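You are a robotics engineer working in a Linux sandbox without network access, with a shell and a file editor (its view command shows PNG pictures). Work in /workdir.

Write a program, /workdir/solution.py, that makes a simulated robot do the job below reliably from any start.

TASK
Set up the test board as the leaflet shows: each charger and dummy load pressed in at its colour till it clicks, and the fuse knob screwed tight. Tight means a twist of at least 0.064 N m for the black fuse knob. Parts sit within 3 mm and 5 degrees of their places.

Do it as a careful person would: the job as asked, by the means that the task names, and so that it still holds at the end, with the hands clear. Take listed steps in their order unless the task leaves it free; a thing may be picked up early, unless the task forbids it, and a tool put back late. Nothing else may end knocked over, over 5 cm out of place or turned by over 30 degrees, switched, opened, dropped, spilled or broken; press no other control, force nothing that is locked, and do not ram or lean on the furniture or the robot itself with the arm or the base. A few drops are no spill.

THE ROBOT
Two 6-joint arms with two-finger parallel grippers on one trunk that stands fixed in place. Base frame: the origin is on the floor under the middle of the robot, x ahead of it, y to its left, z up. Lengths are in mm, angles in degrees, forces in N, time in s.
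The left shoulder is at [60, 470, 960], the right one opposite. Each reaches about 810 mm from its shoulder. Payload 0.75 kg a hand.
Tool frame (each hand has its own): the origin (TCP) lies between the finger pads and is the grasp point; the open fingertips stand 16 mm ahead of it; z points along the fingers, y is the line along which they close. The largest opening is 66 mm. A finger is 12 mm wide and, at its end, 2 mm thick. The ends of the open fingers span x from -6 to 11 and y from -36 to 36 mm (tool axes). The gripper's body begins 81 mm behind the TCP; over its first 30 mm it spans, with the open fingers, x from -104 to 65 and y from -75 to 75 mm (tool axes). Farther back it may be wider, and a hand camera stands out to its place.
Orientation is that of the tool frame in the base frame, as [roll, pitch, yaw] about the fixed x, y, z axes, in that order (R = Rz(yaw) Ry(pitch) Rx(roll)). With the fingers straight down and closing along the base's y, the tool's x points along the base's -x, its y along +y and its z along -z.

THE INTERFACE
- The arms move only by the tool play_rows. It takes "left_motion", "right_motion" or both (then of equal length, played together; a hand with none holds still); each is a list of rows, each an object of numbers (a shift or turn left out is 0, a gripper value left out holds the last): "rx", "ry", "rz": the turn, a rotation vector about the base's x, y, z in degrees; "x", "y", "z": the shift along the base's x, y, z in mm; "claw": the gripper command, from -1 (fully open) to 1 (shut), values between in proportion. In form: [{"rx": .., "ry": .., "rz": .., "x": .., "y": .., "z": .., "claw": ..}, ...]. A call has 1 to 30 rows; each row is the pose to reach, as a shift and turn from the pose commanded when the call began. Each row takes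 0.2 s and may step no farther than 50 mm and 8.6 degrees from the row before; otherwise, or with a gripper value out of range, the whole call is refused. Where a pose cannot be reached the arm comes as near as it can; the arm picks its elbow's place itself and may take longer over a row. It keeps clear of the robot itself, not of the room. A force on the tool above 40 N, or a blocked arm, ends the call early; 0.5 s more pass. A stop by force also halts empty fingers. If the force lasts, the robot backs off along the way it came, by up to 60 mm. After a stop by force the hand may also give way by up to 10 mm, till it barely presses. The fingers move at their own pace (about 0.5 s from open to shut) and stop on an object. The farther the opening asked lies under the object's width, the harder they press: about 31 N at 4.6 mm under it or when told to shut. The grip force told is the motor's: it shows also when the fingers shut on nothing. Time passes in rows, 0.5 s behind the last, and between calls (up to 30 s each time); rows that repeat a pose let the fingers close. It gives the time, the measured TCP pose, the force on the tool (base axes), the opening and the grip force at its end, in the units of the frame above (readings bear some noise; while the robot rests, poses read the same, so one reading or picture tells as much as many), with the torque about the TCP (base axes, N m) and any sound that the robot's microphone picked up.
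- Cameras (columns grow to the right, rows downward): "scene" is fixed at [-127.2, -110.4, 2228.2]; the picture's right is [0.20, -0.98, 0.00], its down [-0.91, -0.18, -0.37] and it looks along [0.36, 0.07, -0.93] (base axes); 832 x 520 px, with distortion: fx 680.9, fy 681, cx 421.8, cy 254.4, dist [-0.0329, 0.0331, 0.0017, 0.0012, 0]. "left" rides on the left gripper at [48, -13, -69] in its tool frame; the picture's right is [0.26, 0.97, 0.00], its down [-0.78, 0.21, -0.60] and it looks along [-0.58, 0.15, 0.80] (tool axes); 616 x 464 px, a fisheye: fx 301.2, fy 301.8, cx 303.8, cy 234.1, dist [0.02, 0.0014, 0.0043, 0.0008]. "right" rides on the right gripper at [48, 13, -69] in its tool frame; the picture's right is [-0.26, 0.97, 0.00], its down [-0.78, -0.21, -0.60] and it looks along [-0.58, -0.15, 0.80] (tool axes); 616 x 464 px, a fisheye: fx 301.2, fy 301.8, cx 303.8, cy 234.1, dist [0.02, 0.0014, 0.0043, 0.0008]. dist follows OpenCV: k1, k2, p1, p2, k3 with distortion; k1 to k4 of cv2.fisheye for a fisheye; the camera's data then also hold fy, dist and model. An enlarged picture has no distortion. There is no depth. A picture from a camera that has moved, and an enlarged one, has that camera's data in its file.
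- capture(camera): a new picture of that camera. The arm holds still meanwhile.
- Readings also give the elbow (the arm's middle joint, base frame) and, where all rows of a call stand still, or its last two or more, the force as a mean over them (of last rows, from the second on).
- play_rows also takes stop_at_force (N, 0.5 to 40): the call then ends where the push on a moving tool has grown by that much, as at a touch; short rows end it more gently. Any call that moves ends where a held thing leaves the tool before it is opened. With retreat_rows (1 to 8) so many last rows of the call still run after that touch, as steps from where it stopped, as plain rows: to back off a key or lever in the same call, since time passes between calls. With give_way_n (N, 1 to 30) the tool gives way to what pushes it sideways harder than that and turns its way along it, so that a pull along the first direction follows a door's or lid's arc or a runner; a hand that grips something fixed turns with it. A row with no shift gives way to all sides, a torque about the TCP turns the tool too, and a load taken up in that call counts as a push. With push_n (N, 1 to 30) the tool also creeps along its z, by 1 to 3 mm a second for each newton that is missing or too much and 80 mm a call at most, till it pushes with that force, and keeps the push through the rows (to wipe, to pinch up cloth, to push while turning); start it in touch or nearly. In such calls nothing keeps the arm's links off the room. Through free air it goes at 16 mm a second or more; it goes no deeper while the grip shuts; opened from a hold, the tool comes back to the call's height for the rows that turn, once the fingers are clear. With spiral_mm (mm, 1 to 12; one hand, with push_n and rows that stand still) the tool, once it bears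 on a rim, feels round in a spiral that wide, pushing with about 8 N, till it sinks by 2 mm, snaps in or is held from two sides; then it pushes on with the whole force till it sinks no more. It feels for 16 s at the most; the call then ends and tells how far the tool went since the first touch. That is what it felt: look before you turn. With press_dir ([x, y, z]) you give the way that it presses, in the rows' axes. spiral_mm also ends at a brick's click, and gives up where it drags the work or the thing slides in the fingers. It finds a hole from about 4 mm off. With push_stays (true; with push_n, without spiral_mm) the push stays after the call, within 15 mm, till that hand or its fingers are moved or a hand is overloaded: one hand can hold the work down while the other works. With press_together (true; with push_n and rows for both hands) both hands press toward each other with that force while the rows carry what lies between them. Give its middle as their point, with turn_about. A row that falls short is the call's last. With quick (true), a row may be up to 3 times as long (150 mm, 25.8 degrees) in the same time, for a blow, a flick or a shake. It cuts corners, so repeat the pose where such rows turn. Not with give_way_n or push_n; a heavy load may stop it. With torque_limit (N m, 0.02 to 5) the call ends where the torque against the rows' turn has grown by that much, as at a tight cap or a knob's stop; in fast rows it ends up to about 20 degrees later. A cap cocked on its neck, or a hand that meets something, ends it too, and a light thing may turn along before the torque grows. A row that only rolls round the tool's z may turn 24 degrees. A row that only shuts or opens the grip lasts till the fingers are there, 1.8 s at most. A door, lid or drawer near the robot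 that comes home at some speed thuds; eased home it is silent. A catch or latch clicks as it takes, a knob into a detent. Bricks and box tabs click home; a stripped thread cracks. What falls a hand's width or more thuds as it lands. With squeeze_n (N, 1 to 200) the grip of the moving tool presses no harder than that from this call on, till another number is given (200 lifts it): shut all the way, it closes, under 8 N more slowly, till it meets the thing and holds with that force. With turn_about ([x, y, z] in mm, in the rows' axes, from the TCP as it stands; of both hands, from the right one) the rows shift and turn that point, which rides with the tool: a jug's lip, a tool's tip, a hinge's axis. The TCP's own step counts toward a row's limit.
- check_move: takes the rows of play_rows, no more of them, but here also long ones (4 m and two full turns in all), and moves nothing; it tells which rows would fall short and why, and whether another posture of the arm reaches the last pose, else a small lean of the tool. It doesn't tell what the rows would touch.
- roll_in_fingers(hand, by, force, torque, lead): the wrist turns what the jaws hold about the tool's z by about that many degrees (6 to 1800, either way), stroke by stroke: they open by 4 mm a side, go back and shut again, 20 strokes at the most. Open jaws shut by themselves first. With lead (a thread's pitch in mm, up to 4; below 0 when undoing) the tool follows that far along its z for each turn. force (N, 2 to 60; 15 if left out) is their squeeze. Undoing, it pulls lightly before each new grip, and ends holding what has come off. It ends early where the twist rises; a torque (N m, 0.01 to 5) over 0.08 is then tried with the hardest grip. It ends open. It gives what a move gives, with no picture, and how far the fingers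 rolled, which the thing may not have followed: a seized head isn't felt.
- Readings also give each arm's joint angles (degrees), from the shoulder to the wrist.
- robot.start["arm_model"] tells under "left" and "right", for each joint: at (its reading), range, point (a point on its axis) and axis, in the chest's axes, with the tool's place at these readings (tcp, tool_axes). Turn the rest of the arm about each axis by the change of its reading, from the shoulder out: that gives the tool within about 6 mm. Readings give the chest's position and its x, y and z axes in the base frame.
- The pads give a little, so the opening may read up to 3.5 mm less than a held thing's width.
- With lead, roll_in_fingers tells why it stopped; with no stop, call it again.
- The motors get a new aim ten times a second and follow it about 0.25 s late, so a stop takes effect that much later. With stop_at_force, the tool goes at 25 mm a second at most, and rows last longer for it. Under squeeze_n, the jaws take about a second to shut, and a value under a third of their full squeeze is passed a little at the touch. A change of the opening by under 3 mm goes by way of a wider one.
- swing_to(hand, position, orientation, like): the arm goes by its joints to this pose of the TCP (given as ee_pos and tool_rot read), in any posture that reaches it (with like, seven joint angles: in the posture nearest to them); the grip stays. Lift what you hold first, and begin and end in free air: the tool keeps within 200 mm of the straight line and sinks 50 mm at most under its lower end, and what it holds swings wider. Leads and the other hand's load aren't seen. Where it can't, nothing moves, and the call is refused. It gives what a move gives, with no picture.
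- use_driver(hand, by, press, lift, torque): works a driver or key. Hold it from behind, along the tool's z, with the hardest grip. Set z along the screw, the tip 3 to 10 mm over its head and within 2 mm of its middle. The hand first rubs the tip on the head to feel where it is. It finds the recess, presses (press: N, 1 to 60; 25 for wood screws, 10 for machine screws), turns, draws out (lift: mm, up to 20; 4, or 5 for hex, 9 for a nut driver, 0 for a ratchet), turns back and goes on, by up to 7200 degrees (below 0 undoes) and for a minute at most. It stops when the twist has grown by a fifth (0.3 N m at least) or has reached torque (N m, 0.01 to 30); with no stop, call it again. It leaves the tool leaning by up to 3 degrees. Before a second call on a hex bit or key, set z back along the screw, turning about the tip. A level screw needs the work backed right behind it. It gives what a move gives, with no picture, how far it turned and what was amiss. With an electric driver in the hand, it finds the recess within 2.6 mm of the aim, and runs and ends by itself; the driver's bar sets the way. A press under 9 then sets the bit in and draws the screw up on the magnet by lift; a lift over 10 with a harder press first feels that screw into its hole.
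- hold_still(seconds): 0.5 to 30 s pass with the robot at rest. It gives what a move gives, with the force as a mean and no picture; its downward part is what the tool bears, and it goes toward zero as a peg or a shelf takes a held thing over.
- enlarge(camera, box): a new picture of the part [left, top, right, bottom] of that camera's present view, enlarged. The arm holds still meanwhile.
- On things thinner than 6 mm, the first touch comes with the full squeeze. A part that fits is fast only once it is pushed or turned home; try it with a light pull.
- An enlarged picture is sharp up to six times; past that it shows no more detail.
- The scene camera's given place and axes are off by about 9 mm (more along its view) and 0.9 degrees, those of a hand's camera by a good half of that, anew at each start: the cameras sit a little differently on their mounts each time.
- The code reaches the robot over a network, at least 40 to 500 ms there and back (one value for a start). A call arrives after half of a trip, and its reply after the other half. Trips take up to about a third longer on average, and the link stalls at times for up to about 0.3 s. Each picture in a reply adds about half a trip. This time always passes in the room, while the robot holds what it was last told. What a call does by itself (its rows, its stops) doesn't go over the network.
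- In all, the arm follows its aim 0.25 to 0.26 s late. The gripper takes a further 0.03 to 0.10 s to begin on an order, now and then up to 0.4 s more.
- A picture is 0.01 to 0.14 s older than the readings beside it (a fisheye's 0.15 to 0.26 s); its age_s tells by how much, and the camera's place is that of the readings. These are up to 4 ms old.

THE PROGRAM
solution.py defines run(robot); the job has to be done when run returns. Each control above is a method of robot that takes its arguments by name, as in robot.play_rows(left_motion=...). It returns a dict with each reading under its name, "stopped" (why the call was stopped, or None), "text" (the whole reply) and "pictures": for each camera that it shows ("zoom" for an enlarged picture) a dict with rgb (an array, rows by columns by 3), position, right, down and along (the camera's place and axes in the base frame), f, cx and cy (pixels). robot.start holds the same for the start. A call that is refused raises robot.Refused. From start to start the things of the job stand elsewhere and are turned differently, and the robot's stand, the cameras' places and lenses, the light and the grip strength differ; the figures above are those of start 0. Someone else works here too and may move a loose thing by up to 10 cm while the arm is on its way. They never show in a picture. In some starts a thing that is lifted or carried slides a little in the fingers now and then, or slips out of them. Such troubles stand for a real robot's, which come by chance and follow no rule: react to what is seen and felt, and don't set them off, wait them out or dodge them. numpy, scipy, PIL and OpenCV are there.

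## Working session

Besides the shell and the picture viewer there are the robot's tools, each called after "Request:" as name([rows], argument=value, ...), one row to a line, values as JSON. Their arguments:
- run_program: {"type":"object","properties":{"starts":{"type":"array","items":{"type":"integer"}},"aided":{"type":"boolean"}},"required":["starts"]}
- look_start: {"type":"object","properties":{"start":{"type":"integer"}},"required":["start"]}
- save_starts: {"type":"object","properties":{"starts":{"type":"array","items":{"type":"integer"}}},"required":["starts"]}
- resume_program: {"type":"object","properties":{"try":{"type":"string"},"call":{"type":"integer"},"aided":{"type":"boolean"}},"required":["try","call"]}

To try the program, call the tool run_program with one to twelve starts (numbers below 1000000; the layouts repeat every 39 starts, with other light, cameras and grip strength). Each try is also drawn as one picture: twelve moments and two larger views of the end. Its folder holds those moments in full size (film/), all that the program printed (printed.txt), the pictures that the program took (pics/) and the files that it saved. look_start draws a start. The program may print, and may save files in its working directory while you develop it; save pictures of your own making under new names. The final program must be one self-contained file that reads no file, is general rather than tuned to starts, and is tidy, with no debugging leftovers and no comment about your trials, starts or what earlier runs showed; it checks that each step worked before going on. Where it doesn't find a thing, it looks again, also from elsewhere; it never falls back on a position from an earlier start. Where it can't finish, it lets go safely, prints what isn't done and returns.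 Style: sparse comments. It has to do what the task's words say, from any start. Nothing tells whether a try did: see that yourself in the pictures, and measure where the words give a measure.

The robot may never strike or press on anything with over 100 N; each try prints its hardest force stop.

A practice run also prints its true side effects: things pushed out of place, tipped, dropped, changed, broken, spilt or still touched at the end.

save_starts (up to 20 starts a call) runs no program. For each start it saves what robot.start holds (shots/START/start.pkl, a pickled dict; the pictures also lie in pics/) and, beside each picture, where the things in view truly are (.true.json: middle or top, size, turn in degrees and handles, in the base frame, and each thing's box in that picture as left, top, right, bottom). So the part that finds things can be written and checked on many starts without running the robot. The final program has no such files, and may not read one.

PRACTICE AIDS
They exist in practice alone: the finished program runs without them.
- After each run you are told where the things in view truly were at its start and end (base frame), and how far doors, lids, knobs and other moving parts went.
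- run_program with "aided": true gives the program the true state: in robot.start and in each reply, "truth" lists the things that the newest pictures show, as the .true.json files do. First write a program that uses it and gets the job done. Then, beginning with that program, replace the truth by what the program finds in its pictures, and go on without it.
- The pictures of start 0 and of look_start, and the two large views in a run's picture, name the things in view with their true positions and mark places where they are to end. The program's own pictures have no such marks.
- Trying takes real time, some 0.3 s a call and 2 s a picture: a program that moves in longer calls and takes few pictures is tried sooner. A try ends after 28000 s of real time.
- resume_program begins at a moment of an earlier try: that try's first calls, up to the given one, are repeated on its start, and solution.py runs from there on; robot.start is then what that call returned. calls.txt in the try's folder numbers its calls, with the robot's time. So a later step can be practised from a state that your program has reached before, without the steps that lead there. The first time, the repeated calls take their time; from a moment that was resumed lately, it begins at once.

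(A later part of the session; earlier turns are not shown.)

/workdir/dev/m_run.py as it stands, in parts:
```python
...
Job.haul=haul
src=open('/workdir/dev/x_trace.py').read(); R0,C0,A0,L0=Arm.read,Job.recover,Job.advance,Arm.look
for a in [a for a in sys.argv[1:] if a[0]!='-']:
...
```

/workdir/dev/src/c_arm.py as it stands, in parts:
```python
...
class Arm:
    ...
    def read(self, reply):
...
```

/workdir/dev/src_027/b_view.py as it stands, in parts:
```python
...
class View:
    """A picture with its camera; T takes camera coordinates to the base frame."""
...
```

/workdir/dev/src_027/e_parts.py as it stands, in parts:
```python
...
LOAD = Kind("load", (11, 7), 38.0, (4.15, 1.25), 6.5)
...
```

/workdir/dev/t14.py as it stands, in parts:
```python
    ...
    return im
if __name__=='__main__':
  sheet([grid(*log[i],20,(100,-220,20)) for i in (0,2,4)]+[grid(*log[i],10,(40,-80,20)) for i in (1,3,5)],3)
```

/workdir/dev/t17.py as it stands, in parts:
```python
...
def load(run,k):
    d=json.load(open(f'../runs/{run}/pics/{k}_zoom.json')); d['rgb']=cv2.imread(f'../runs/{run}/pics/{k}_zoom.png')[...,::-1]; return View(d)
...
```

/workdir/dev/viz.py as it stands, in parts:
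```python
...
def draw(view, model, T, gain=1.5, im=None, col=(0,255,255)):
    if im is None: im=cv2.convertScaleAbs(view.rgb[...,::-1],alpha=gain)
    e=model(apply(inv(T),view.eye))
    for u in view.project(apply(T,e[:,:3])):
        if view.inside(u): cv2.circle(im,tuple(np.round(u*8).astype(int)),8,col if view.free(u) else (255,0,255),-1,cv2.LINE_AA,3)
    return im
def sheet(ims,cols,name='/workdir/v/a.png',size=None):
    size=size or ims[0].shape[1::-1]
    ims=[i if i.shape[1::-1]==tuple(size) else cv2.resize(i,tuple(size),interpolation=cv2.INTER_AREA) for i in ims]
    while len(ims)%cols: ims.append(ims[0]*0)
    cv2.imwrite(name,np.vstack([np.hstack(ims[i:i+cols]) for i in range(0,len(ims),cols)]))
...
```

```bash
cd /workdir; ls runs | tail -8; ls runs/030*; cat runs/030*/trace.txt | cut -c1-220 | tail -230
```

```text
023_start74
024_start25
025_start25
026_start2
027_start85
028_start98
029_start82
030_start82
calls.txt
film
film.png
job133.pkl
job207.pkl
job333.pkl
job419.pkl
job454.pkl
job499.pkl
job598.pkl
job656.pkl
job692.pkl
job731.pkl
job766.pkl
job815.pkl
job824.pkl
job834.pkl
job848.pkl
job894.pkl
job925.pkl
job967.pkl
pics
printed.txt
solution.py
trace.txt
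views.pkl
260 found [458.37 -96.12 32.89]
260 cost now 141.15
260 tow 124.48 red charger right 4 [ 326.99 -169.18 795. ] [ 319.49 -213.55 795. ] -1.00
274 gripped red charger right 0.86 34.70 36.00 [ 48.32 21.28 106.18 1.29 51.08 106.64]
276 haul [ 450.52 -108.18 34.83] [ 3.64 6.6 -0. ] [-0. -0. -3.] [-1.51 -0.11 1.58 -0.48 2.11 -0.29] 34.80
278 haul [ 440.66 -130.57 38.81] [1.99 3.23 0. ] [ 1.46 2.24 -3. ] [-2.07 -0.44 1.63 -0.79 1.99 -0.27] 35.00
280 pressed 4 True
285 expected [ 440.66 -130.57 38.81]
288 found [ 440.61 -127.18 39.36]
288 cost now 117.52
298 refined green charger True (1.90 0.70)
307 gripped green charger left 0.52 34.80 36 [-25.42 28.3 108.19 54.64 20.07 -70.13]
307 plan 34 8.22 False
313 held green charger 0.86 135 [-0.09 0.92 -0.58] [-0.06 0.84 0.23]
313 seat 0.97 134 [ 0.97 -0.41 -0.58] [ 0.04 0.09 -0.01]
320 hover 0.99 [0.28 0.85 2.01] [-50.25 55.49 47.09 1.74 43.83 3.13]
321 in [-0.39 -0.67 -2. ]
323 down 8 [-0.35 -0.57 -5.46]
325 down 19.00 [ -0.35 -0.36 -13.05]
328 SOUND ['heard: snap']
328 pressed 10 True
328 home True [ -0.27 -0.47 -18.97]
333 --- advance wall 584 cpu 68
333 cost now 117.52
333 tow 23.60 green charger left 8 [503.85 -62.38 795. ] [446.62 25.66 795. ] -0.83
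347 gripped green charger left 0.84 35.00 36.00 [-50.48 57.29 46.52 2.94 44.53 2.7 ]
349 haul [ 437.49 -120.66 41.65] [ 0.31 -0.61 -0. ] [-0. -0. -3.] [ 2.83 -0.98 1.67 1.21 1.41 -0.37] 35.00
352 haul [427.01 -91.84 50.33] [-0.52 -3.7 -0. ] [ 0.21 -0.28 -3. ] [ 3.52 -0.51 1.26 1.22 1.97 -0.3 ] 35.20
355 haul [415.63 -61.91 58.56] [-0.66 -3.81 -0. ] [ 0.73 -1.38 -3. ] [ 3.16 -0.46 1.46 0.48 2.35 0.02] 35.20
357 haul [410.43 -55.78 61.03] [ 1.35 -2.15 -0. ] [ 1.16 -2.43 -3. ] [-0.66 -0.6 1.27 -0.39 1.48 0.09] 35.20
359 pressed 4 True
364 expected [410.43 -55.78 61.03]
373 found [412.23 -57.51 60. ]
373 cost now 17.68
385 refined yellow charger True (0.50 0.91)
396 gripped yellow charger left 1.00 22.80 24 [ -2.12 49.42 62.06 -22.19 71.47 98.39]
396 plan 24 9.70 False
402 held yellow charger 0.74 131 [-0.06 1.62 1.73] [-0.3 -0.22 0.59]
402 seat 0.99 133 [ 0.6 -1.62 -0.72] [-0.05 -0.05 -0.05]
406 hover 0.79 [-0.63 -1.39 4.25] [-46.97 58.72 35.88 -19.99 81.56 77.89]
408 in [ 0.09 0.52 -1.46]
410 down 8 [-0.06 0.05 -7.53]
411 down 19.00 [ -0.76 0.26 -14.97]
414 SOUND ['heard: snap']
414 pressed 10 True
414 home True [ -0.49 -0.1 -18.88]
419 --- advance wall 725 cpu 75
426 refined white charger True (0.42 0.51)
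438 gripped white charger left 1.18 42.80 44 [-3.26 48.89 66.45 2.96 66.61 94.87]
438 plan 90 20.96 True
444 held white charger 0.73 119 [1.02 1.38 0.42] [-0.39 0.07 0.02]
454 --- advance wall 776 cpu 78
461 refined white charger True (0.79 1.66)
472 gripped white charger left 0.90 35.40 36 [-25.89 42.38 95.31 13.7 85.44 12.39]
472 plan 48 7.84 False
482 held white charger 0.85 139 [1.19 0.12 1.66] [-0.08 0.34 -0.15]
482 seat 0.99 171 [ 0.51 -0.86 -0.97] [ 0.13 -0.07 0.21]
486 hover 0.97 [0.07 0.83 2.05] [-73.12 49.83 62.88 54.76 41.95 -73.46]
488 in [-0.04 -0.57 -2.47]
489 down 8 [ 0.09 -0.38 -5.28]
491 down 19.00 [ 0.78 0.07 -12.86]
494 SOUND ['heard: snap']
494 pressed 10 True
494 home True [ 0.14 0.21 -19.03]
499 --- advance wall 873 cpu 81
499 cost now 13.68
499 tow 12.67 red charger right 10 [ 328.58 -182.42 795. ] [ 322.34 -317.28 795. ] -1.00
518 gripped red charger right 0.33 34.70 36.00 [ 46.79 20.24 108.03 1.62 50.15 77.48]
521 haul [407.69 -72.18 61.19] [ 1.47 6.38 -0. ] [-0. -0. -3.] [-3.23 -0.25 1.74 -1.77 1.95 -0.2 ] 34.90
524 haul [ 398.06 -110.11 64.2 ] [ 2.12 2.02 -0. ] [ 0.78 2.03 -3. ] [-3.69 -0.28 1.59 -2.1 1.77 -0.36] 35.20
527 haul [ 389.54 -149.45 67.09] [ 1.79 2.92 -0. ] [ 1.53 2.74 -3. ] [-3.66 -0.2 1.22 -2.22 1.45 0.14] 35.30
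530 haul [ 384.1 -179.6 69.27] [ 0.7 -0.93 -0. ] [ 2.17 3.72 -3. ] [-4.16 -0.46 1.21 -2.2 1.39 -0.34] 35.30
531 pressed 4 True
537 expected [ 384.1 -179.6 69.27]
540 found [ 381.14 -174.27 70.77]
540 cost now 6.35
557 refined blue charger True (0.61 0.96)
568 gripped blue charger left 0.98 42.80 44 [-25.41 63.68 44.81 16.23 40.09 159.91]
568 plan 90 10.65 True
588 held blue charger 0.62 76 [-1.36 -0.85 0.15] [0.36 1.16 0.21]
598 --- advance wall 1059 cpu 88
613 refined blue charger True (0.73 0.73)
625 gripped blue charger right 0.93 35.00 36 [ 75.06 53.78 66.18 -35.57 68.34 114.53]
625 plan 55 3.72 False
633 held blue charger 0.93 126 [-1.98 0.21 0.32] [-0.15 0.18 -0.17]
633 seat 1.00 112 [-0.24 0.2 -0.65] [ 0.23 0.03 -0.1 ]
643 hover 1.27 [ 1.53 -0.87 4.4 ] [ 24.88 47.08 74.1 37.12 100.63 38.85]
645 in [ 0.1 0.52 -1.06]
646 down 8 [-0.2 0.35 -7.09]
648 down 19.00 [ -0.05 0.64 -13.33]
651 SOUND ['heard: snap']
651 pressed 10 True
651 home True [ -0.48 0.4 -18.81]
656 --- advance wall 1171 cpu 92
656 cost now 2.35
661 refined blue load True (1.76 0.85)
670 gripped blue load right 0.33 20.80 22 [26.74 36.16 85.63 1.67 56.9 33.64]
670 plan 0 11.18 False
674 held blue load 0.71 115 [-0.13 0.01 -0.51] [-0.49 0.2 -0.1 ]
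674 seat 0.92 100 [ 0.69 1.63 -0.03] [-1.51 0.27 0.02]
684 hover 1.03 [ 0.77 -1. 3.28] [42.69 18.97 99.2 0.1 62.1 63.74]
685 in [-0.1 -0.29 -4.27]
686 SOUND ['heard: snap']
686 down 6.50 [ 0.1 -0.64 -6.72]
686 pressed 4 True
686 home True [ 0.1 -0.64 -6.72]
692 --- advance wall 1243 cpu 96
694 refined yellow load True (1.92 0.89)
709 gripped yellow load right 0.42 20.90 22 [16.34 40.34 77.58 1.32 59.73 23.27]
709 plan 0 11.17 False
714 held yellow load 0.75 122 [-0.2 0. -0.57] [-0.41 0.01 0.02]
714 seat 0.93 101 [ 0.4 -0.05 -0.5 ] [-0.22 -0.04 0.12]
723 hover 0.90 [ 0.72 -0.86 4.46] [45.7 26.81 86.12 0.77 65.97 66. ]
724 in [-0.19 -0.14 -3.82]
726 SOUND ['heard: snap']
726 down 6.50 [ 0.15 -0.23 -6.33]
726 pressed 4 True
726 home True [ 0.15 -0.23 -6.33]
731 --- advance wall 1309 cpu 99
733 refined red load True (2.14 0.49)
744 gripped red load right 0.56 20.80 22 [19.22 30.88 95.84 1.98 51.5 25.8 ]
744 plan 0 11.19 False
749 held red load 0.76 123 [ 0.43 -0.29 -0.46] [-0.07 0.1 0.09]
749 seat 0.94 99 [-1.13 -2.52 0.71] [ 2.61 -0.69 -0.13]
757 hover 0.78 [ 1.61 -0.46 3.32] [ 29.15 0.27 125.95 4.03 50.85 47.9 ]
758 in [-0.72 0.9 -3.09]
760 down 6.50 [-0.22 0.08 -5.32]
761 SOUND ['heard: snap']
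761 pressed 7 True
761 home True [-0.1 0.06 -6.94]
766 --- advance wall 1372 cpu 101
770 refined green load True (2.77 0.95)
778 gripped green load right 0.69 21.20 22 [22.86 46.45 66.22 1.6 65.67 29.61]
778 plan 0 11.18 False
782 held green load 0.89 96 [-21.33 1.04 0.61] [ -1.6 -29.45 -0.23]
782 seat 0.82 107 [1. 0.48 0.06] [-0.53 0.2 0.4 ]
788 held green load 0.90 97 [-0.81 -0.02 0.12] [-0.05 -0.02 0.05]
788 seat 0.64 66 [1.05 0.37 0.14] [-0.46 -1.12 -0.01]
795 hover 1.14 [ 1.23 -0.84 3.48] [40.07 48.86 50.14 24.6 94.94 59.51]
796 in [ 1.86 -1.23 -0.42]
798 down 6.50 [ 3.03 -1.22 -5.94]
809 pressed 25 False
809 home False [ 0.31 0.65 -16.7 ]
809 TROUBLE the green load did not go home
815 --- advance wall 1461 cpu 106
817 held green load 0.80 86 [0.01 0.06 1.1 ] [ 0.25 0.23 -0.25]
817 seat 0.52 53 [-4.53 1.3 0.23] [0.74 2.08 0.66]
821 TROUBLE the seat of the green load was not where it should be
824 --- advance wall 1484 cpu 109
827 held green load 0.89 96 [-0.18 0.14 -0.18] [ 0. 0. -0.08]
827 seat 0.52 53 [-5.23 1.83 0.04] [0.52 1.52 1.18]
831 TROUBLE the seat of the green load was not where it should be
834 --- advance wall 1508 cpu 111
839 held green load 0.90 97 [ 0.12 -0.08 -0.36] [-0.04 -0. -0.04]
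848 --- advance wall 1535 cpu 112
857 refined white load True (2.04 1.45)
869 gripped white load right 0.60 21.00 22 [21.67 51.06 57.73 -4.24 59.35 30.78]
869 plan 12 10.90 False
876 held white load 0.88 141 [-0.35 -0.34 3.55] [ 0.7 0.76 -0.16]
876 seat 0.81 98 [-0.6 0.11 -0.86] [-0.06 0.76 -0.06]
885 hover 0.61 [-1.09 0.38 3.69] [ 43.41 5.1 119.74 -11.61 48.15 72.63]
886 in [-0.72 -0.05 -2.06]
888 down 6.50 [-0.2 0.53 -6.34]
889 SOUND ['heard: snap']
889 pressed 7 True
889 home True [-0.24 1.14 -7.64]
894 --- advance wall 1617 cpu 118
899 refined green load True (1.96 0.78)
910 gripped green load right 0.61 20.70 22 [ 0.89 53.44 63.15 0.11 81.84 -2.68]
910 plan 70 21.58 True
916 held green load 0.80 142 [ 0.04 0.31 -0.04] [ 0.08 -0.42 -0.29]
925 --- advance wall 1667 cpu 121
933 refined green load True (1.20 0.57)
943 gripped green load right 0.46 20.80 22 [ 8.99 44.04 89.15 -14.79 77.67 -19.91]
943 plan 55 8.43 False
951 held green load 0.87 120 [ 0.95 -0.09 -0.31] [ 0.04 -0.18 -0.15]
951 seat 0.91 78 [ 0.78 -0.36 -0.71] [ 0.02 0.16 -0.46]
958 hover 0.91 [-0.34 -0.17 3.3 ] [ 67.7 36.08 86.57 -56.88 67.16 117.35]
959 in [ 0.84 0.59 -3.71]
961 down 6.50 [ 0.51 0.99 -5.25]
962 SOUND ['heard: snap']
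962 pressed 7 True
962 home True [ 0.18 0.92 -6.08]
967 --- advance wall 1744 cpu 126
967 cost now 0.85
972 refined black knob True (1.46 5.25)
980 gripped black knob right 0.82 24.40 26 [ 6.89 55.35 55.27 8.13 44.42 -14.78]
980 plan 24 8.39 False
987 held black knob 0.71 77 [-0.16 0.17 1.54] [-0.37 1.05 0.17]
987 seat 1.00 83 [ 0.41 -0.18 0.11] [0.17 0.18 0.05]
998 hover 0.59 [-0.77 0.22 2.88] [ 59.58 48.18 59.37 -23.53 67.51 87.65]
999 in [ 0.8 0.29 -5.56]
1000 down 8 [ 2.32 1.12 -11.76]
1002 down 15.00 [ 1.99 1.58 -12. ]
1003 pressed 4 False
1003 home True [ 0.25 -0.15 -15.44]
1014 knob 0.85 82 [ 0.47 -0.49 3.15] 42 right
1037 stroke 42 25.00 -0.07 0.04 0.65 [0.32 0.45 2.37]
1040 stroke 84 25.10 -0.07 0.06 0.58 [0.72 0.55 1.67]
1044 stroke 126 25.10 -0.07 0.05 0.60 [0.73 0.85 1.88]
1048 stroke 168 25.10 -0.07 0.03 0.71 [ 0.32 0.86 -0.34]
1052 stroke 210 24.90 -0.07 0.10 0.53 [0.62 0.76 0.56]
1056 stroke 252 24.90 -0.07 0.10 0.56 [0.63 1.26 0.46]
1060 stroke 294 24.90 -0.07 0.04 0.88 [0.51 0.76 0.46]
1063 stroke 336 24.90 -0.07 0.09 0.62 [ 0.22 0.36 -1.8 ]
1067 stroke 378 24.90 -0.07 0.07 0.60 [ 0.2 -0.35 -1.5 ]
1071 stroke 420 24.90 -0.07 0.09 0.52 [-0.11 -0.54 -2.81]
1075 stroke 462 24.90 -0.07 0.07 0.46 [-0.21 -0.54 -2.4 ]
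1079 stroke 504 25.10 -0.07 0.07 0.57 [ 0.22 -0.05 0.1 ]
1083 stroke 546 25.10 -0.07 0.05 0.84 [0.73 1.15 2.17]
1086 stroke 588 25.10 -0.07 0.07 0.64 [ 0.51 0.96 -0.55]
1090 stroke 630 25.10 -0.07 0.04 0.64 [ 0.61 1.06 -0.35]
1094 stroke 672 25.10 -0.07 0.03 0.58 [ 0.3 0.26 -0.83]
1098 stroke 702 25.00 -0.07 0.09 0.42 [ 0.1 -0.35 1.08]
1102 stroke 732 25.00 -0.07 0.10 0.83 [0.31 0.16 1.38]
1114 shows red charger 0.95 95 0.54 [-0.79 -1.14 -0.36]
1114 shows white charger 0.97 106 0.06 [-0.49 -0.8 3.14]
1114 shows blue charger 0.98 101 0.55 [-0.44 0.07 -0.98]
1114 shows red load 0.78 85 0.29 [0.15 0.56 0.5 ]
1114 shows white load 1.00 108 0.30 [-0.07 -1.9 -4.66]
1114 shows blue load 0.75 81 0.45 [ 0.33 1.88 -1.48]
1118 shows white charger 0.78 85 0.08 [-0.23 -0.26 0.88]
1118 shows red load 0.76 82 0.40 [-0.43 0.11 2. ]
1120 shows white charger 0.88 101 0.13 [ 0.26 0.65 -0.09]
1120 MISSED white charger
1124 shows yellow charger 0.88 111 0.49 [ 0.49 -0.03 1.31]
1124 shows green charger 0.99 100 0.55 [ 0.61 -0.39 -1.95]
1124 shows yellow load 0.99 107 0.49 [ 0.87 -0.51 -2.2 ]
1124 shows green load 0.90 97 0.50 [ 2.07 -0.98 -0.9 ]
1124 shows black knob 0.72 71 0.57 [ 0.08 -0.2 -0.04]
```

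```bash
cd /workdir; for r in runs/024_start25 runs/025_start25 runs/026_start2 runs/028_start98; do echo == $r; grep -E "stroke|knob" $r/trace.txt 2>/dev/null | cut -c1-160 | tail -45; done; ls runs; cat runs/030_start82/printed.txt; grep -l -i "knob" runs/0[01]*/printed.txt
```

```text
== runs/024_start25
1943 stroke 25.10 -0.04 -0.22 0.47 [ 4.68 -0.6 3.2 ] []
1956 stroke 25.10 -0.04 -0.20 0.58 [ 4.5 -0.3 3.31] []
1969 stroke 25.10 -0.04 -0.25 0.76 [ 5.59 -0.68 3.33] []
1982 stroke 25.10 -0.04 -0.30 0.88 [ 4.97 -0.4 3.79] []
1996 stroke 25.00 -0.04 -0.33 0.80 [ 5.57 -0.57 3.22] []
2009 stroke 25.00 -0.04 -0.28 1.20 [ 5.46 -0.49 3.4 ] []
2022 stroke 25.10 -0.04 -0.33 1.10 [ 5.96 -0.57 3.31] []
2035 stroke 25.20 -0.04 -0.31 0.99 [ 4.37 -0.5 3.39] []
2048 stroke 24.90 -0.04 -0.18 0.48 [ 4.09 -0.3 3.39] []
2061 stroke 24.90 -0.04 -0.22 0.62 [ 4.49 -0.3 3.6 ] []
2074 stroke 24.90 -0.04 -0.26 0.63 [ 5.77 -0.77 3.62] []
2087 stroke 25.20 -0.04 -0.28 0.75 [ 4.96 -0.59 3.3 ] []
2092 TROUBLE the knob did not get tight
2099 knob 0.83 80 [-0.11 -0.1 -0.76] 84 right
2123 stroke 25.00 -0.05 -0.34 0.89 [ 0.08 0.49 -1.65] []
2136 stroke 25.00 -0.05 -0.30 1.11 [ 0.17 0.39 -2.34] []
2149 stroke 25.10 -0.05 -0.29 0.79 [-0.02 0.39 -2.14] []
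2163 stroke 25.00 -0.05 -0.28 0.82 [-1. 0.67 -2.16] []
2176 stroke 25.10 -0.05 -0.26 0.89 [-0.4 0.58 -2.54] []
2189 stroke 24.90 -0.05 -0.18 0.66 [-0.83 0.56 -2.27] []
2202 stroke 25.40 -0.05 -0.29 0.85 [-0.32 0.59 -2.65] []
2215 stroke 24.80 -0.05 -0.29 1.02 [ 0.16 0.38 -2.35] []
2228 stroke 25.00 -0.05 -0.25 0.51 [-2.61 1.02 -2.5 ] []
2242 stroke 25.00 -0.05 -0.30 1.15 [-0.82 0.66 -2.36] []
2255 stroke 24.90 -0.05 -0.28 0.71 [-0.21 0.49 -2.34] []
2268 stroke 24.90 -0.05 -0.31 0.94 [-0.53 0.48 -2.46] []
2281 stroke 24.90 -0.05 -0.16 0.36 [-1.52 0.95 -2.78] []
2294 stroke 25.00 -0.05 -0.26 1.48 [-1.04 0.85 -2.58] []
2299 TROUBLE the knob did not get tight
2306 knob 0.76 73 [ 0.21 -0.35 -1.41] 84 right
2330 stroke 25.20 -0.08 -0.28 0.60 [2.61 0.45 1.87] []
2343 stroke 25.30 -0.08 -0.28 0.57 [ 2.8 -0.15 2.08] []
2356 stroke 24.90 -0.08 -0.26 0.58 [ 4.59 -0.11 2.11] []
2369 stroke 24.90 -0.08 -0.30 0.98 [3.48 0.06 2.07] []
2382 stroke 24.80 -0.08 -0.28 0.70 [3.2 0.47 2.27] []
2395 stroke 24.90 -0.08 -0.24 0.59 [ 3.7 -0.12 2.39] []
2407 stroke 24.90 -0.08 -0.25 0.92 [2.5 0.14 2.46] []
2420 stroke 24.80 -0.08 -0.29 1.12 [4.48 0.09 2.69] []
2433 stroke 24.90 -0.08 -0.30 0.61 [ 3.78 -0.14 2.57] []
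2446 stroke 25.30 -0.08 -0.22 1.04 [3.19 0.17 2.28] []
2459 stroke 25.00 -0.08 -0.22 0.73 [ 4.56 -0.02 2.58] []
2472 stroke 25.00 -0.08 -0.31 1.12 [ 4.37 -0.01 2.39] []
2485 stroke 25.30 -0.08 -0.24 1.03 [2.8 0.34 2.46] []
2498 stroke 24.90 -0.08 -0.32 1.04 [ 4.57 -0.11 2.59] []
2503 TROUBLE the knob did not get tight
== runs/025_start25
== runs/026_start2
== runs/028_start98
002_start1
004_start0
005_start0
006_start0
007_start0
007_start12
007_start2
008_start0
009_start0
010_start0
011_start0
012_start0
013_start0
014_start0
015_start0
016_start0
017_start0
018_start20
019_start20
020_start40
020_start41
020_start42
020_start43
020_start44
020_start45
020_start46
020_start47
020_start49
020_start52
020_start54
020_start60
021_start41
021_start44
022_start41
022_start43
022_start44
022_start54
023_start41
023_start47
023_start54
023_start58
023_start74
024_start25
025_start25
026_start2
027_start85
028_start98
029_start82
030_start82
Trying again: the green load did not go home
Trying again: the seat of the green load was not where it should be
Trying again: the seat of the green load was not where it should be
The board is set up.
runs/010_start0/printed.txt
runs/015_start0/printed.txt
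```

```bash
cd /workdir; grep -E "stroke|knob" runs/024_start25/trace.txt | cut -c1-160 | head -60; grep -i -E "stroke|knob|tight|turn" runs/015_start0/printed.txt | head -80; ls runs/015_start0 runs/016_start0 runs/017_start0
```

```text
812 refined black knob True (0.82 1.30)
821 gripped black knob 0.58 24.50 26 12 10.94 [ 7.65 50.74 62.58 11.85 56.93 -33.96]
829 held black knob 0.75 73 0.66 [ 0.87 -0.07 -0.98] [-1.13 0.17 0.25]
848 knob 0.90 86 [ 0.1 -0.77 2.23] 84 right
872 stroke 25.10 -0.08 -0.08 0.33 [ 1.24 0.59 -1.43] []
885 stroke 24.90 -0.08 -0.15 0.70 [ 1.22 0.48 -2.23] []
898 stroke 24.80 -0.08 -0.12 0.69 [ 0.63 0.66 -2.74] []
912 stroke 24.90 -0.08 -0.11 0.59 [ 0.43 0.46 -2.94] []
925 stroke 25.10 -0.08 -0.08 0.32 [-0.24 0.87 -3.03] []
938 stroke 25.10 -0.08 -0.11 0.80 [-1.14 1.03 -3.36] []
951 stroke 24.70 -0.08 -0.08 0.43 [ 0.03 0.76 -3.54] []
964 stroke 24.70 -0.08 -0.05 0.61 [ 0.73 0.56 -3.23] []
977 stroke 25.10 -0.08 -0.20 0.46 [-0.43 0.95 -3.43] []
990 stroke 25.40 -0.08 -0.18 0.53 [ 0.65 0.67 -3.02] []
1003 stroke 25.00 -0.08 -0.23 0.65 [ 0.75 0.57 -2.92] []
1016 stroke 25.20 -0.08 -0.29 0.89 [ 0.95 0.37 -2.61] []
1029 stroke 25.10 -0.08 -0.22 0.66 [ 0.95 0.57 -2.52] []
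1042 stroke 24.90 -0.08 -0.27 0.67 [ 1.17 0.59 -2.4 ] []
1047 TROUBLE the knob did not get tight
1054 knob 0.83 80 [ 0.09 -0.43 -0.51] 84 right
1078 stroke 21.00 -0.05 -0.28 0.68 [-10.71 2.34 -4.28] []
1091 stroke 16.00 -0.05 -0.12 0.42 [-14.65 2.89 -4.72] []
1104 stroke 18.10 -0.05 -0.13 0.55 [-13.19 2.49 -4.81] []
1117 stroke 17.10 -0.05 -0.15 0.43 [-14.04 2.79 -4.61] []
1130 stroke 14.50 -0.05 -0.16 0.20 [-15.8 2.78 -4.7 ] []
1144 stroke 15.80 -0.05 -0.13 0.24 [-14.83 2.98 -4.72] []
1157 stroke 15.30 -0.05 -0.09 0.47 [-15.15 2.88 -4.72] []
1170 stroke 18.20 -0.05 -0.23 0.61 [-13.47 2.5 -4.8 ] []
1184 stroke 14.50 -0.05 -0.12 0.42 [-15.81 2.67 -4.81] []
1197 stroke 15.90 -0.05 -0.14 0.66 [-14.46 2.68 -4.72] []
1210 stroke 14.90 -0.05 -0.22 0.34 [-15.24 2.99 -4.82] []
1224 stroke 16.10 -0.05 -0.09 0.32 [-14.64 2.8 -4.61] []
1237 stroke 15.20 -0.05 -0.12 0.26 [-15.1 2.89 -4.6 ] []
1250 stroke 18.80 -0.05 -0.34 0.96 [-12.88 2.51 -4.6 ] []
1255 TROUBLE the knob did not get tight
1262 knob 0.80 77 [ 0.41 -0.19 -1.28] 84 right
1286 stroke 21.80 -0.08 -0.09 0.16 [-9.14 1.66 -4.03] []
1299 stroke 16.20 -0.08 -0.13 0.50 [-14.85 2.45 -4.6 ] []
1313 stroke 15.10 -0.08 -0.15 0.15 [-15.71 2.56 -4.29] []
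1326 stroke 18.90 -0.08 -0.33 0.99 [-12.91 1.98 -4.69] []
1339 stroke 14.90 -0.08 -0.18 0.16 [-15.61 2.65 -4.79] []
1352 stroke 18.40 -0.08 -0.33 0.94 [-13.21 2.18 -4.69] []
1365 stroke 18.40 -0.08 -0.23 0.67 [-13.29 2.27 -4.69] []
1378 stroke 15.00 -0.08 -0.18 0.37 [-15.51 2.56 -4.68] []
1392 stroke 15.90 -0.08 -0.14 0.33 [-14.58 2.66 -4.72] []
1405 stroke 14.90 -0.08 -0.12 0.38 [-15.46 2.65 -4.51] []
1418 stroke 15.70 -0.08 -0.11 0.35 [-14.76 2.66 -4.71] []
1431 stroke 16.20 -0.08 -0.08 0.25 [-14.77 2.66 -4.71] []
1444 stroke 15.80 -0.08 -0.12 0.47 [-14.77 2.46 -4.6 ] []
1458 stroke 18.60 -0.08 -0.31 0.82 [-13.08 1.88 -4.67] []
1462 TROUBLE the knob did not get tight
1469 knob 0.78 75 [ 0.33 -0.29 -1.39] 84 right
1497 stroke 25.10 -0.06 -0.28 0.89 [2.51 0.15 0.98] []
1510 stroke 25.00 -0.06 -0.22 0.74 [2.53 0.15 1.09] []
1523 stroke 24.90 -0.06 -0.31 1.06 [ 3.5 -0.03 1.19] []
1536 stroke 24.70 -0.06 -0.29 0.50 [ 2.92 -0.14 1.4 ] []
1549 stroke 24.70 -0.06 -0.29 0.62 [ 3.23 -0.13 1.41] []
1562 stroke 25.00 -0.06 -0.28 0.49 [ 3.03 -0.03 1.41] []
1576 stroke 24.80 -0.06 -0.29 0.90 [ 3.89 -0.12 1.5 ] []
1589 stroke 25.20 -0.06 -0.30 0.99 [ 5.18 -0.4 1.42] []
[{'name': 'black fuse knob', 'centre': [346.0, -40.0, 799.0], 'size': [26.0, 26.0, 37.0], 'yaw': -118.0, 'tilt': 0, 'foot_top_z': [780.0, 817.0]}]
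['time_s: 196.0', 'right_ft_force: [0.4, 2.0, 3.6]', 'right_mean force: [2.05, 2.18, 3.9]', 'right_ft_torque: [-0.12, 0.03, 0.03]', 'right_gripper_width: 25.0', 'right_grip_force: 13.9', 'right_joint angles: [53.5, 44.8, 0.0, 68.6, 5.1, 72.1, 175.2]', 'fingers rolled: 47.0', 'strokes: 3', 'stopped: the arm has no room for the strokes'] [348.71 -36.98 812.6 ]
[{'name': 'black fuse knob', 'centre': [346.0, -40.0, 798.0], 'size': [26.0, 26.0, 37.0], 'yaw': -166.0, 'tilt': 0, 'foot_top_z': [780.0, 817.0]}]
runs/015_start0:
calls.txt
film
film.png
pics
printed.txt
solution.py

runs/016_start0:
calls.txt
film
film.png
pics
printed.txt
solution.py

runs/017_start0:
calls.txt
film
film.png
pics
printed.txt
solution.py
```

```bash
cd /workdir; cat runs/016_start0/printed.txt | cut -c1-200 | head -70; cat runs/017_start0/printed.txt | cut -c1-200 | head -70; cat shots/0/*.true.json | head -c 3000; ls shots/0
```

```text
===== [348.56 -37.82 815.99] [ 53.85  43.52  70.32   4.09  70.57 -45.03] [([346.0, -41.0, 799.0], -120.0, [780.0, 817.0])]
0 25.1 11.8 lag [ 0.   -1.36 -0.78 -0.24 -0.17  0.74] [-0.05  0.09  0.11] [-0.9 -0.8  0.6] None [] [347.83 -36.91 816.3 ] [([346.0, -40.0, 798.0], 151.0, [780.0, 817.0])]
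1 25.0 11.2 lag [ 0.09 -1.32 -0.6   0.04  0.06  0.32] [-0.02  0.21  0.15] [4.1 3.7 1.1] None [] [350.29 -36.29 817.44] [([346.0, -40.0, 798.0], 59.0, [779.0, 816.0])]
2 25.0 11.9 lag [-0.03 -1.31 -0.53  0.06 -0.31  0.49] [-0.04  0.15  0.13] [1.3 1.3 0.1] None [] [348.92 -36.43 817.89] [([346.0, -40.0, 797.0], -30.0, [779.0, 816.0])]
3 25.2 11.4 lag [ 0.04 -1.25 -0.61  0.1  -0.06  0.15] [0.19 0.08 0.08] [ 0.  -1.   0.8] None [] [349.91 -36.39 818.04] [([346.0, -40.0, 797.0], -121.0, [778.0, 815.0])]
4 25.0 12.0 lag [ 0.03 -1.27 -0.57  0.11 -0.08  0.23] [0.13 0.13 0.11] [2.2 0.2 0.4] None [] [349.9  -36.29 818.05] [([346.0, -40.0, 796.0], 146.0, [778.0, 815.0])]
5 25.1 12.1 lag [ 0.03 -1.28 -0.5   0.12 -0.16  0.32] [0.05 0.2  0.09] [3.5 3.7 0.2] None [] [350.   -36.19 818.35] [([346.0, -40.0, 796.0], 55.0, [777.0, 814.0])]
6 24.8 10.8 lag [ 0.07 -1.22 -0.55  0.06 -0.11  0.59] [-0.1   0.21  0.1 ] [6.2 7.8 2.4] None [] [350.21 -36.3  818.64] [([346.0, -40.0, 795.0], -36.0, [777.0, 814.0])]
7 24.8 11.4 lag [ 0.05 -1.18 -0.64  0.07 -0.06  0.67] [-0.16  0.22  0.24] [5.4 5.5 3.1] None [] [349.91 -36.4  818.54] [([346.0, -40.0, 795.0], -127.0, [776.0, 813.0])]
8 24.8 11.2 lag [ 0.08 -1.19 -0.4   0.07 -0.29  0.58] [-0.16  0.07  0.26] [1.9 0.7 0.2] None [] [350.41 -36.1  819.64] [([346.0, -40.0, 795.0], -134.0, [776.0, 813.0])]
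9 24.9 11.5 lag [ 0.05 -1.21 -0.45  0.21 -0.06  0.5 ] [-0.1   0.19  0.21] [3.7 4.3 2.4] None [] [350.79 -35.85 819.1 ] [([346.0, -40.0, 795.0], -134.0, [776.0, 813.0])]
10 24.6 10.4 lag [ 0.05 -1.16 -0.53  0.21 -0.04  0.51] [ 0.01 -0.14  0.26] [-2.6 -5.2 -0.4] None [] [350.69 -36.05 819.2 ] [([346.0, -40.0, 795.0], -134.0, [776.0, 813.0])]
11 24.9 11.4 lag [ 0.06 -1.15 -0.5   0.22 -0.09  0.51] [-0.15  0.14  0.25] [5.7 5.9 0.5] None [] [350.8  -36.05 819.5 ] [([346.0, -40.0, 795.0], -134.0, [776.0, 813.0])]
12 24.7 11.7 lag [ 0.05 -1.1  -0.57  0.21 -0.06  0.5 ] [-0.09  0.15  0.22] [2.9 3.3 1.9] None [] [350.6  -36.15 819.6 ] [([346.0, -40.0, 795.0], -134.0, [776.0, 813.0])]
13 24.9 11.7 lag [ 0.1  -1.08 -0.55  0.29  0.11  0.52] [-0.17  0.08  0.29] [6.2 5.6 1.9] None [] [351.58 -35.91 819.85] [([346.0, -40.0, 795.0], -134.0, [776.0, 813.0])]
===== [348.49 -36.78 818.  ] [ 54.98  42.68  71.53   1.02  68.95 -93.14]
5 [ -2. -63. -59.] [-0.  -1.4 -0.7 -0.   0.1  0.4] [] 
10 [ -8. -62. -59.] [-0.  -1.3 -0.7  0.1  0.1  0.1] [] 
15 [-13. -61. -59.] [-0.  -1.3 -0.7  0.1  0.1  0.4] [] 
20 [-19. -60. -59.] [-0.  -1.3 -0.7  0.   0.2  0.3] [] 
25 [-24. -58. -59.] [-0.  -1.3 -0.7  0.1  0.1  0.5] [] 
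30 [-29. -56. -59.] [-0.  -1.3 -0.7  0.1  0.   0.2] [] 
35 [-34. -53. -59.] [-0.1 -1.3 -0.7  0.1  0.   0.2] [] 
40 [-38. -50. -59.] [-0.  -1.3 -0.7  0.1  0.3  0.3] [] 
45 [-42. -46. -59.] [-0.  -1.3 -0.7  0.1  0.2  0.4] [] 
50 [-46. -42. -58.] [-0.  -1.3 -0.6  0.1  0.1  0.2] [] 
55 [-50. -39. -58.] [-0.  -1.3 -0.6 -0.1 -0.1  0.5] [] 
60 [-53. -34. -58.] [ 0.  -1.2 -0.7 -0.2 -0.2  0.6] [] 
65 [-55. -29. -58.] [-0.  -1.2 -0.6 -0.2 -0.1  0.3] [] 
70 [-58. -24. -58.] [-0.  -1.2 -0.6 -0.1 -0.1  0.5] [] 
75 [-59. -19. -57.] [-0.  -1.2 -0.5 -0.  -0.1  0.3] [] 
80 [-60. -14. -57.] [-0.  -1.2 -0.5 -0.  -0.   0.3] [] 
85 [-62.  -8. -57.] [-0.1 -1.2 -0.6  0.   0.1  0.3] [] 
90 [-63.  -3. -57.] [-0.1 -1.1 -0.7  0.1  0.   0.3] [] 
95 [-62.   2. -57.] [-0.  -1.2 -0.6 -0.1 -0.   0.4] [] 
100 [-62.   8. -57.] [-0.  -1.2 -0.6 -0.1  0.   0.4] [] 
105 [-61.  13. -57.] [-0.  -1.2 -0.5  0.  -0.   0.4] [] 
110 [-59.  19. -57.] [-0.  -1.2 -0.6  0.   0.1  0.5] [] 
115 [-57.  24. -57.] [-0.  -1.2 -0.6  0.1  0.2  0.2] [] 
120 [-55.  29. -57.] [-0.  -1.1 -0.7  0.1  0.2  0.2] [] 
125 [-52.  33. -57.] [-0.  -1.1 -0.6  0.   0.2  0.1] [] 
130 [-49.  38. -57.] [-0.  -1.2 -0.6  0.1  0.   0.3] [] 
135 [-45.  42. -57.] [-0.  -1.2 -0.6  0.1  0.2  0.3] [] 
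140 [-42.  46. -57.] [-0.  -1.2 -0.6 -0.1 -0.   0.3] [] 
145 [-38.  49. -57.] [-0.1 -1.2 -0.5 -0.   0.   0.5] [] 
150 [-34.  51. -56.] [-0.1 -1.2 -0.6 -0.   0.2  0.2] ['pop'] 
pics
start.pklcat: 'shots/0/*.true.json': No such file or directory
```

```bash
cd /workdir; cat dev/picsheet.py; cat dev/x_trace.py; cat dev/lib.py; cat dev/viz.py; sed -n 1,5p runs/030_start82/calls.txt | cut -c1-300; grep -n -E "^\S+ +(77[0-9]|78[0-9]|79[0-9]|80[0-9]|81[0-9])" runs/030_start82/calls.txt | cut -c1-200 | head -50
```

```text
# picsheet.py RUN t1 t2 ... : the zoom pictures taken nearest to these robot times
import sys,cv2,numpy as np,glob
d=sys.argv[1]; ims=[]
times=[float(l.split()[1]) for l in open(d+'/calls.txt') if 'enlarge' in l]
files=sorted(glob.glob(d+'/pics/*_zoom.png'),key=lambda f:int(f.split('/')[-1].split('_')[0]))
for n in sys.argv[2:]:
    k=int(np.argmin(np.abs(np.array(times)-float(n))))
    im=cv2.imread(files[k]); s=410/max(im.shape); im=cv2.resize(im,None,fx=s,fy=s,interpolation=cv2.INTER_AREA)
    out=np.zeros((410,410,3),np.uint8); out[:im.shape[0],:im.shape[1]]=im; cv2.putText(out,n,(5,20),0,0.7,(255,0,255),2); ims.append(out)
while len(ims)%3 and len(ims)>3: ims.append(0*ims[0])
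cv2.imwrite('/workdir/v/a.png',np.vstack([np.hstack(ims[i:i+3]) for i in range(0,len(ims),3)]))

import os
np.set_printoptions(precision=2,suppress=True,linewidth=250)
_log=open('trace.txt','w')
def _f(v):
    if isinstance(v,(float,np.floating)): return f'{v:.2f}'
    if isinstance(v,tuple): return '('+' '.join(map(_f,v))+')'
    return ' '.join(str(v).split())
def trace(*a): print(_calls[0],*map(_f,a),file=_log,flush=True)
_calls=[0]; _read=Arm.read
def _r(self,reply):
    _calls[0]=round(reply['time_s'])
    if reply.get('stopped'): trace('STOP',reply['stopped'])
    h=[r for r in reply['text'].splitlines() if r.startswith('heard')]
    if h: trace('SOUND',h)
    _read(self,reply)
Arm.read=_r
_rec=Job.recover
def _rc(self):
    import sys; trace('TROUBLE',sys.exc_info()[1]); _rec(self)
Job.recover=_rc

import pickle,zlib,time as _time
_t0=_time.time(); _n=[0]
def _dump(job,name):
    robots=[a.robot for a in job.arms]; keep=[a.lens for a in job.arms]
    for a in job.arms: a.robot=None; a.lens={**a.lens,'rgb':np.zeros((464,616,3),np.uint8)}
    def plain(o): return o
    class P(pickle.Pickler):
        def persistent_id(self,o):
            if isinstance(o,Kind): return 'K'+o.name
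            if isinstance(o,type) and o.__name__ in('Job','Arm','Bench','Part','View'): return 'C'+o.__name__
    import io; b=io.BytesIO(); P(b).dump(job); open(name,'wb').write(zlib.compress(b.getvalue(),1))
    for a,r,k in zip(job.arms,robots,keep): a.robot=r; a.lens=k
def load_job(name):
    import io
    class U(pickle.Unpickler):
        def persistent_load(self,p): return globals()[p[1:].upper() if p[0]=='K' else p[1:]]
    return U(io.BytesIO(zlib.decompress(open(name,'rb').read()))).load()
_adv=Job.advance
def _a(self,parts):
    _dump(self,f'job{_calls[0]}.pkl'); trace('--- advance wall',round(_time.time()-_t0),'cpu',round(_time.process_time())); return _adv(self,parts)
Job.advance=_a
_look=Arm.look; _views=[]
def _l(self,points):
    v=_look(self,points); P=self.part
    _views.append(dict(t=_calls[0],side=self.side,q=self.q,width=self.width,T=v.T,f=v.f,centre=v.centre,white=self.white,tool=self.tool,told=v.told,held=self.held,part=P and P.name)); pickle.dump(_views,open('views.pkl','wb')); return v
Arm.look=_l
import glob,pickle,json,time
for _f in sorted(glob.glob('/workdir/dev/src/*.py')): exec(compile(open(_f).read(),_f,'exec'))
exec(open('/workdir/dev/viz.py').read())
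np.set_printoptions(precision=2,suppress=True,linewidth=200)
import cv2, numpy as np
def draw(view, model, T, gain=1.5, im=None, col=(0,255,255)):
    if im is None: im=cv2.convertScaleAbs(view.rgb[...,::-1],alpha=gain)
    e=model(apply(inv(T),view.eye))
    for u in view.project(apply(T,e[:,:3])):
        if view.inside(u): cv2.circle(im,tuple(np.round(u*8).astype(int)),8,col if view.free(u) else (255,0,255),-1,cv2.LINE_AA,3)
    return im
def sheet(ims,cols,name='/workdir/v/a.png',size=None):
    size=size or ims[0].shape[1::-1]
    ims=[i if i.shape[1::-1]==tuple(size) else cv2.resize(i,tuple(size),interpolation=cv2.INTER_AREA) for i in ims]
    while len(ims)%cols: ims.append(ims[0]*0)
    cv2.imwrite(name,np.vstack([np.hstack(ims[i:i+cols]) for i in range(0,len(ims),cols)]))
LEG=dict(bench=(30,90,140),block=(150,170,200),grey=(110,80,60),white=(255,255,255),black=(200,0,200),red=(0,0,255),green=(0,255,0),blue=(255,0,0),yellow=(0,255,255))
def maskpic(v):
    im=np.zeros_like(v.rgb)
    for n,c in LEG.items(): im[v.material(n)]=c
    im[v.hidden>0]//=3
    return im
1 0.9 s swing_to
2 1.9 s swing_to
3 5.9 s play_rows
4 8.8 s play_rows
5 9.1 s enlarge
357:357 770.2 s play_rows
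358:358 770.5 s enlarge
359:359 772.7 s play_rows
360:360 774.1 s play_rows
361:361 776.1 s play_rows
362:362 777.5 s play_rows
363:363 779.9 s play_rows
364:364 782.3 s play_rows
365:365 782.6 s enlarge
366:366 787.7 s play_rows
367:367 788.0 s enlarge
368:368 791.1 s play_rows
369:369 792.3 s play_rows
370:370 793.5 s play_rows
371:371 794.7 s play_rows
372:372 796.3 s play_rows
373:373 798.0 s play_rows
374:374 799.4 s play_rows
375:375 800.8 s play_rows
376:376 802.2 s play_rows
377:377 803.6 s play_rows
378:378 805.0 s play_rows
379:379 806.3 s play_rows
380:380 807.7 s play_rows
381:381 809.1 s play_rows
382:382 810.4 s play_rows
383:383 812.0 s play_rows
384:384 813.5 s play_rows
385:385 815.3 s play_rows
386:386 817.0 s play_rows
387:387 817.3 s enlarge
```

```bash
cd /workdir; python3 dev/picsheet.py runs/030_start82 770 782 788 817 827 839
```

```text
(no output)
```

View /workdir/v/a.png

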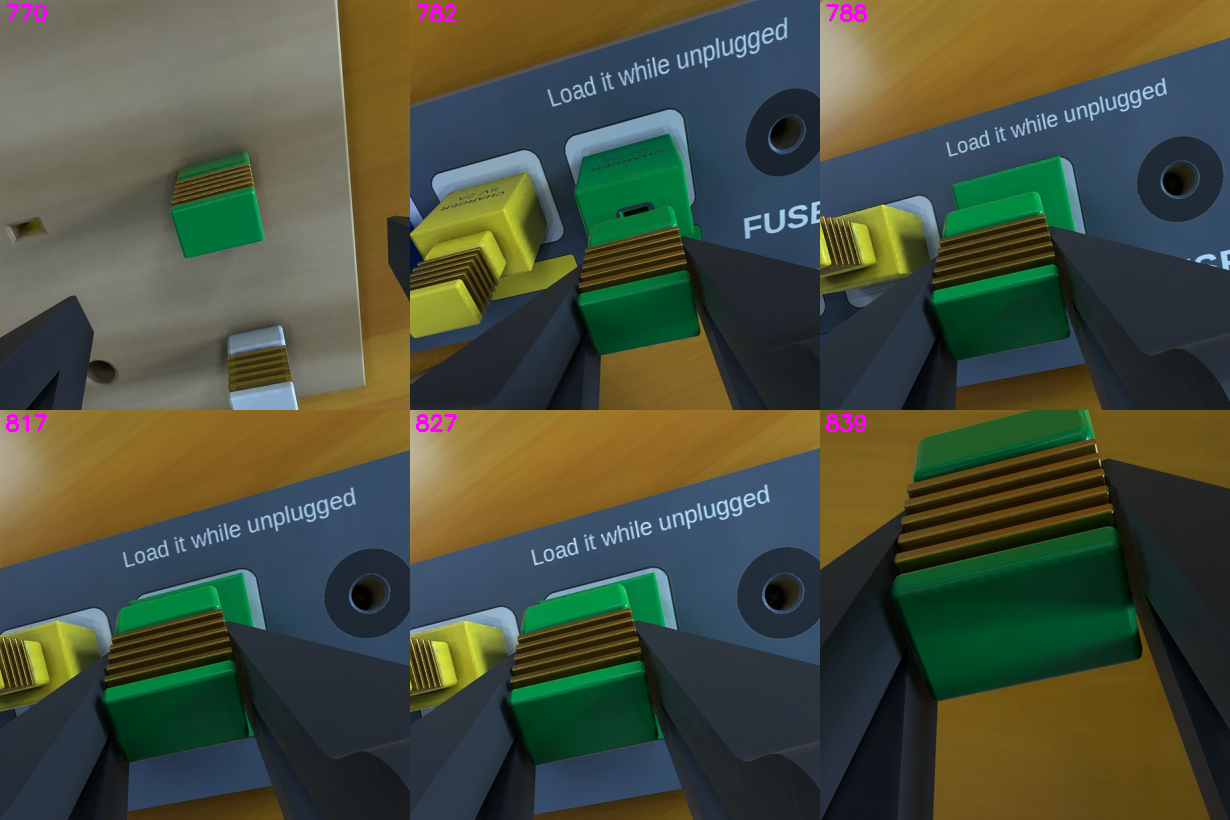

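```bash
cd /workdir; cat > dev/t50.py <<'EOF'
exec(open('/workdir/dev/lib.py').read())
def trace(*a): print(*a)
src=open('/workdir/dev/x_trace.py').read()
import zlib,io,sys
exec(src[src.index('def load_job'):src.index('_adv=')])
def run_views(d):
    V=pickle.load(open(d+'/views.pkl','rb')); files=sorted(glob.glob(d+'/pics/*_zoom.png'),key=lambda f:int(f.split('/')[-1].split('_')[0]))
    out=[]
    for v,f in zip(V,files):
        T=v['T']; w=View(dict(rgb=cv2.imread(f)[...,::-1],f=v['f'][0],cx=v['centre'][0],cy=v['centre'][1],right=T[:3,0],down=T[:3,1],along=T[:3,2],position=T[:3,3]),white=v['white']); w.info=v; out.append(w)
    return out
if __name__=='__main__' and sys.argv[0].endswith('t50.py'):
    V=run_views('/workdir/runs/030_start82'); ims=[]
    for t in (714,749,782,788):
        v=min(V,key=lambda v:abs(v.info['t']-t)); i=v.info
        print(i['t'],i['width'],i['held'][:3,3],i['held'][:3,2])
        im=draw(v,LOAD.edges,i['tool']@i['held'])
        ims.append(im)
    sheet(ims,2,size=(616,616))
EOF
python3 dev/t50.py
```

```text
714 20.9 [ 5.11  0.   34.47] [-0.01  0.   -1.  ]
749 20.8 [ 3.94  0.   32.99] [ 0.  0. -1.]
782 21.2 [ 4.44  0.   33.29] [ 0.  0. -1.]
788 21.2 [-16.89   1.04  33.91] [ 0.49 -0.03 -0.87]
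```

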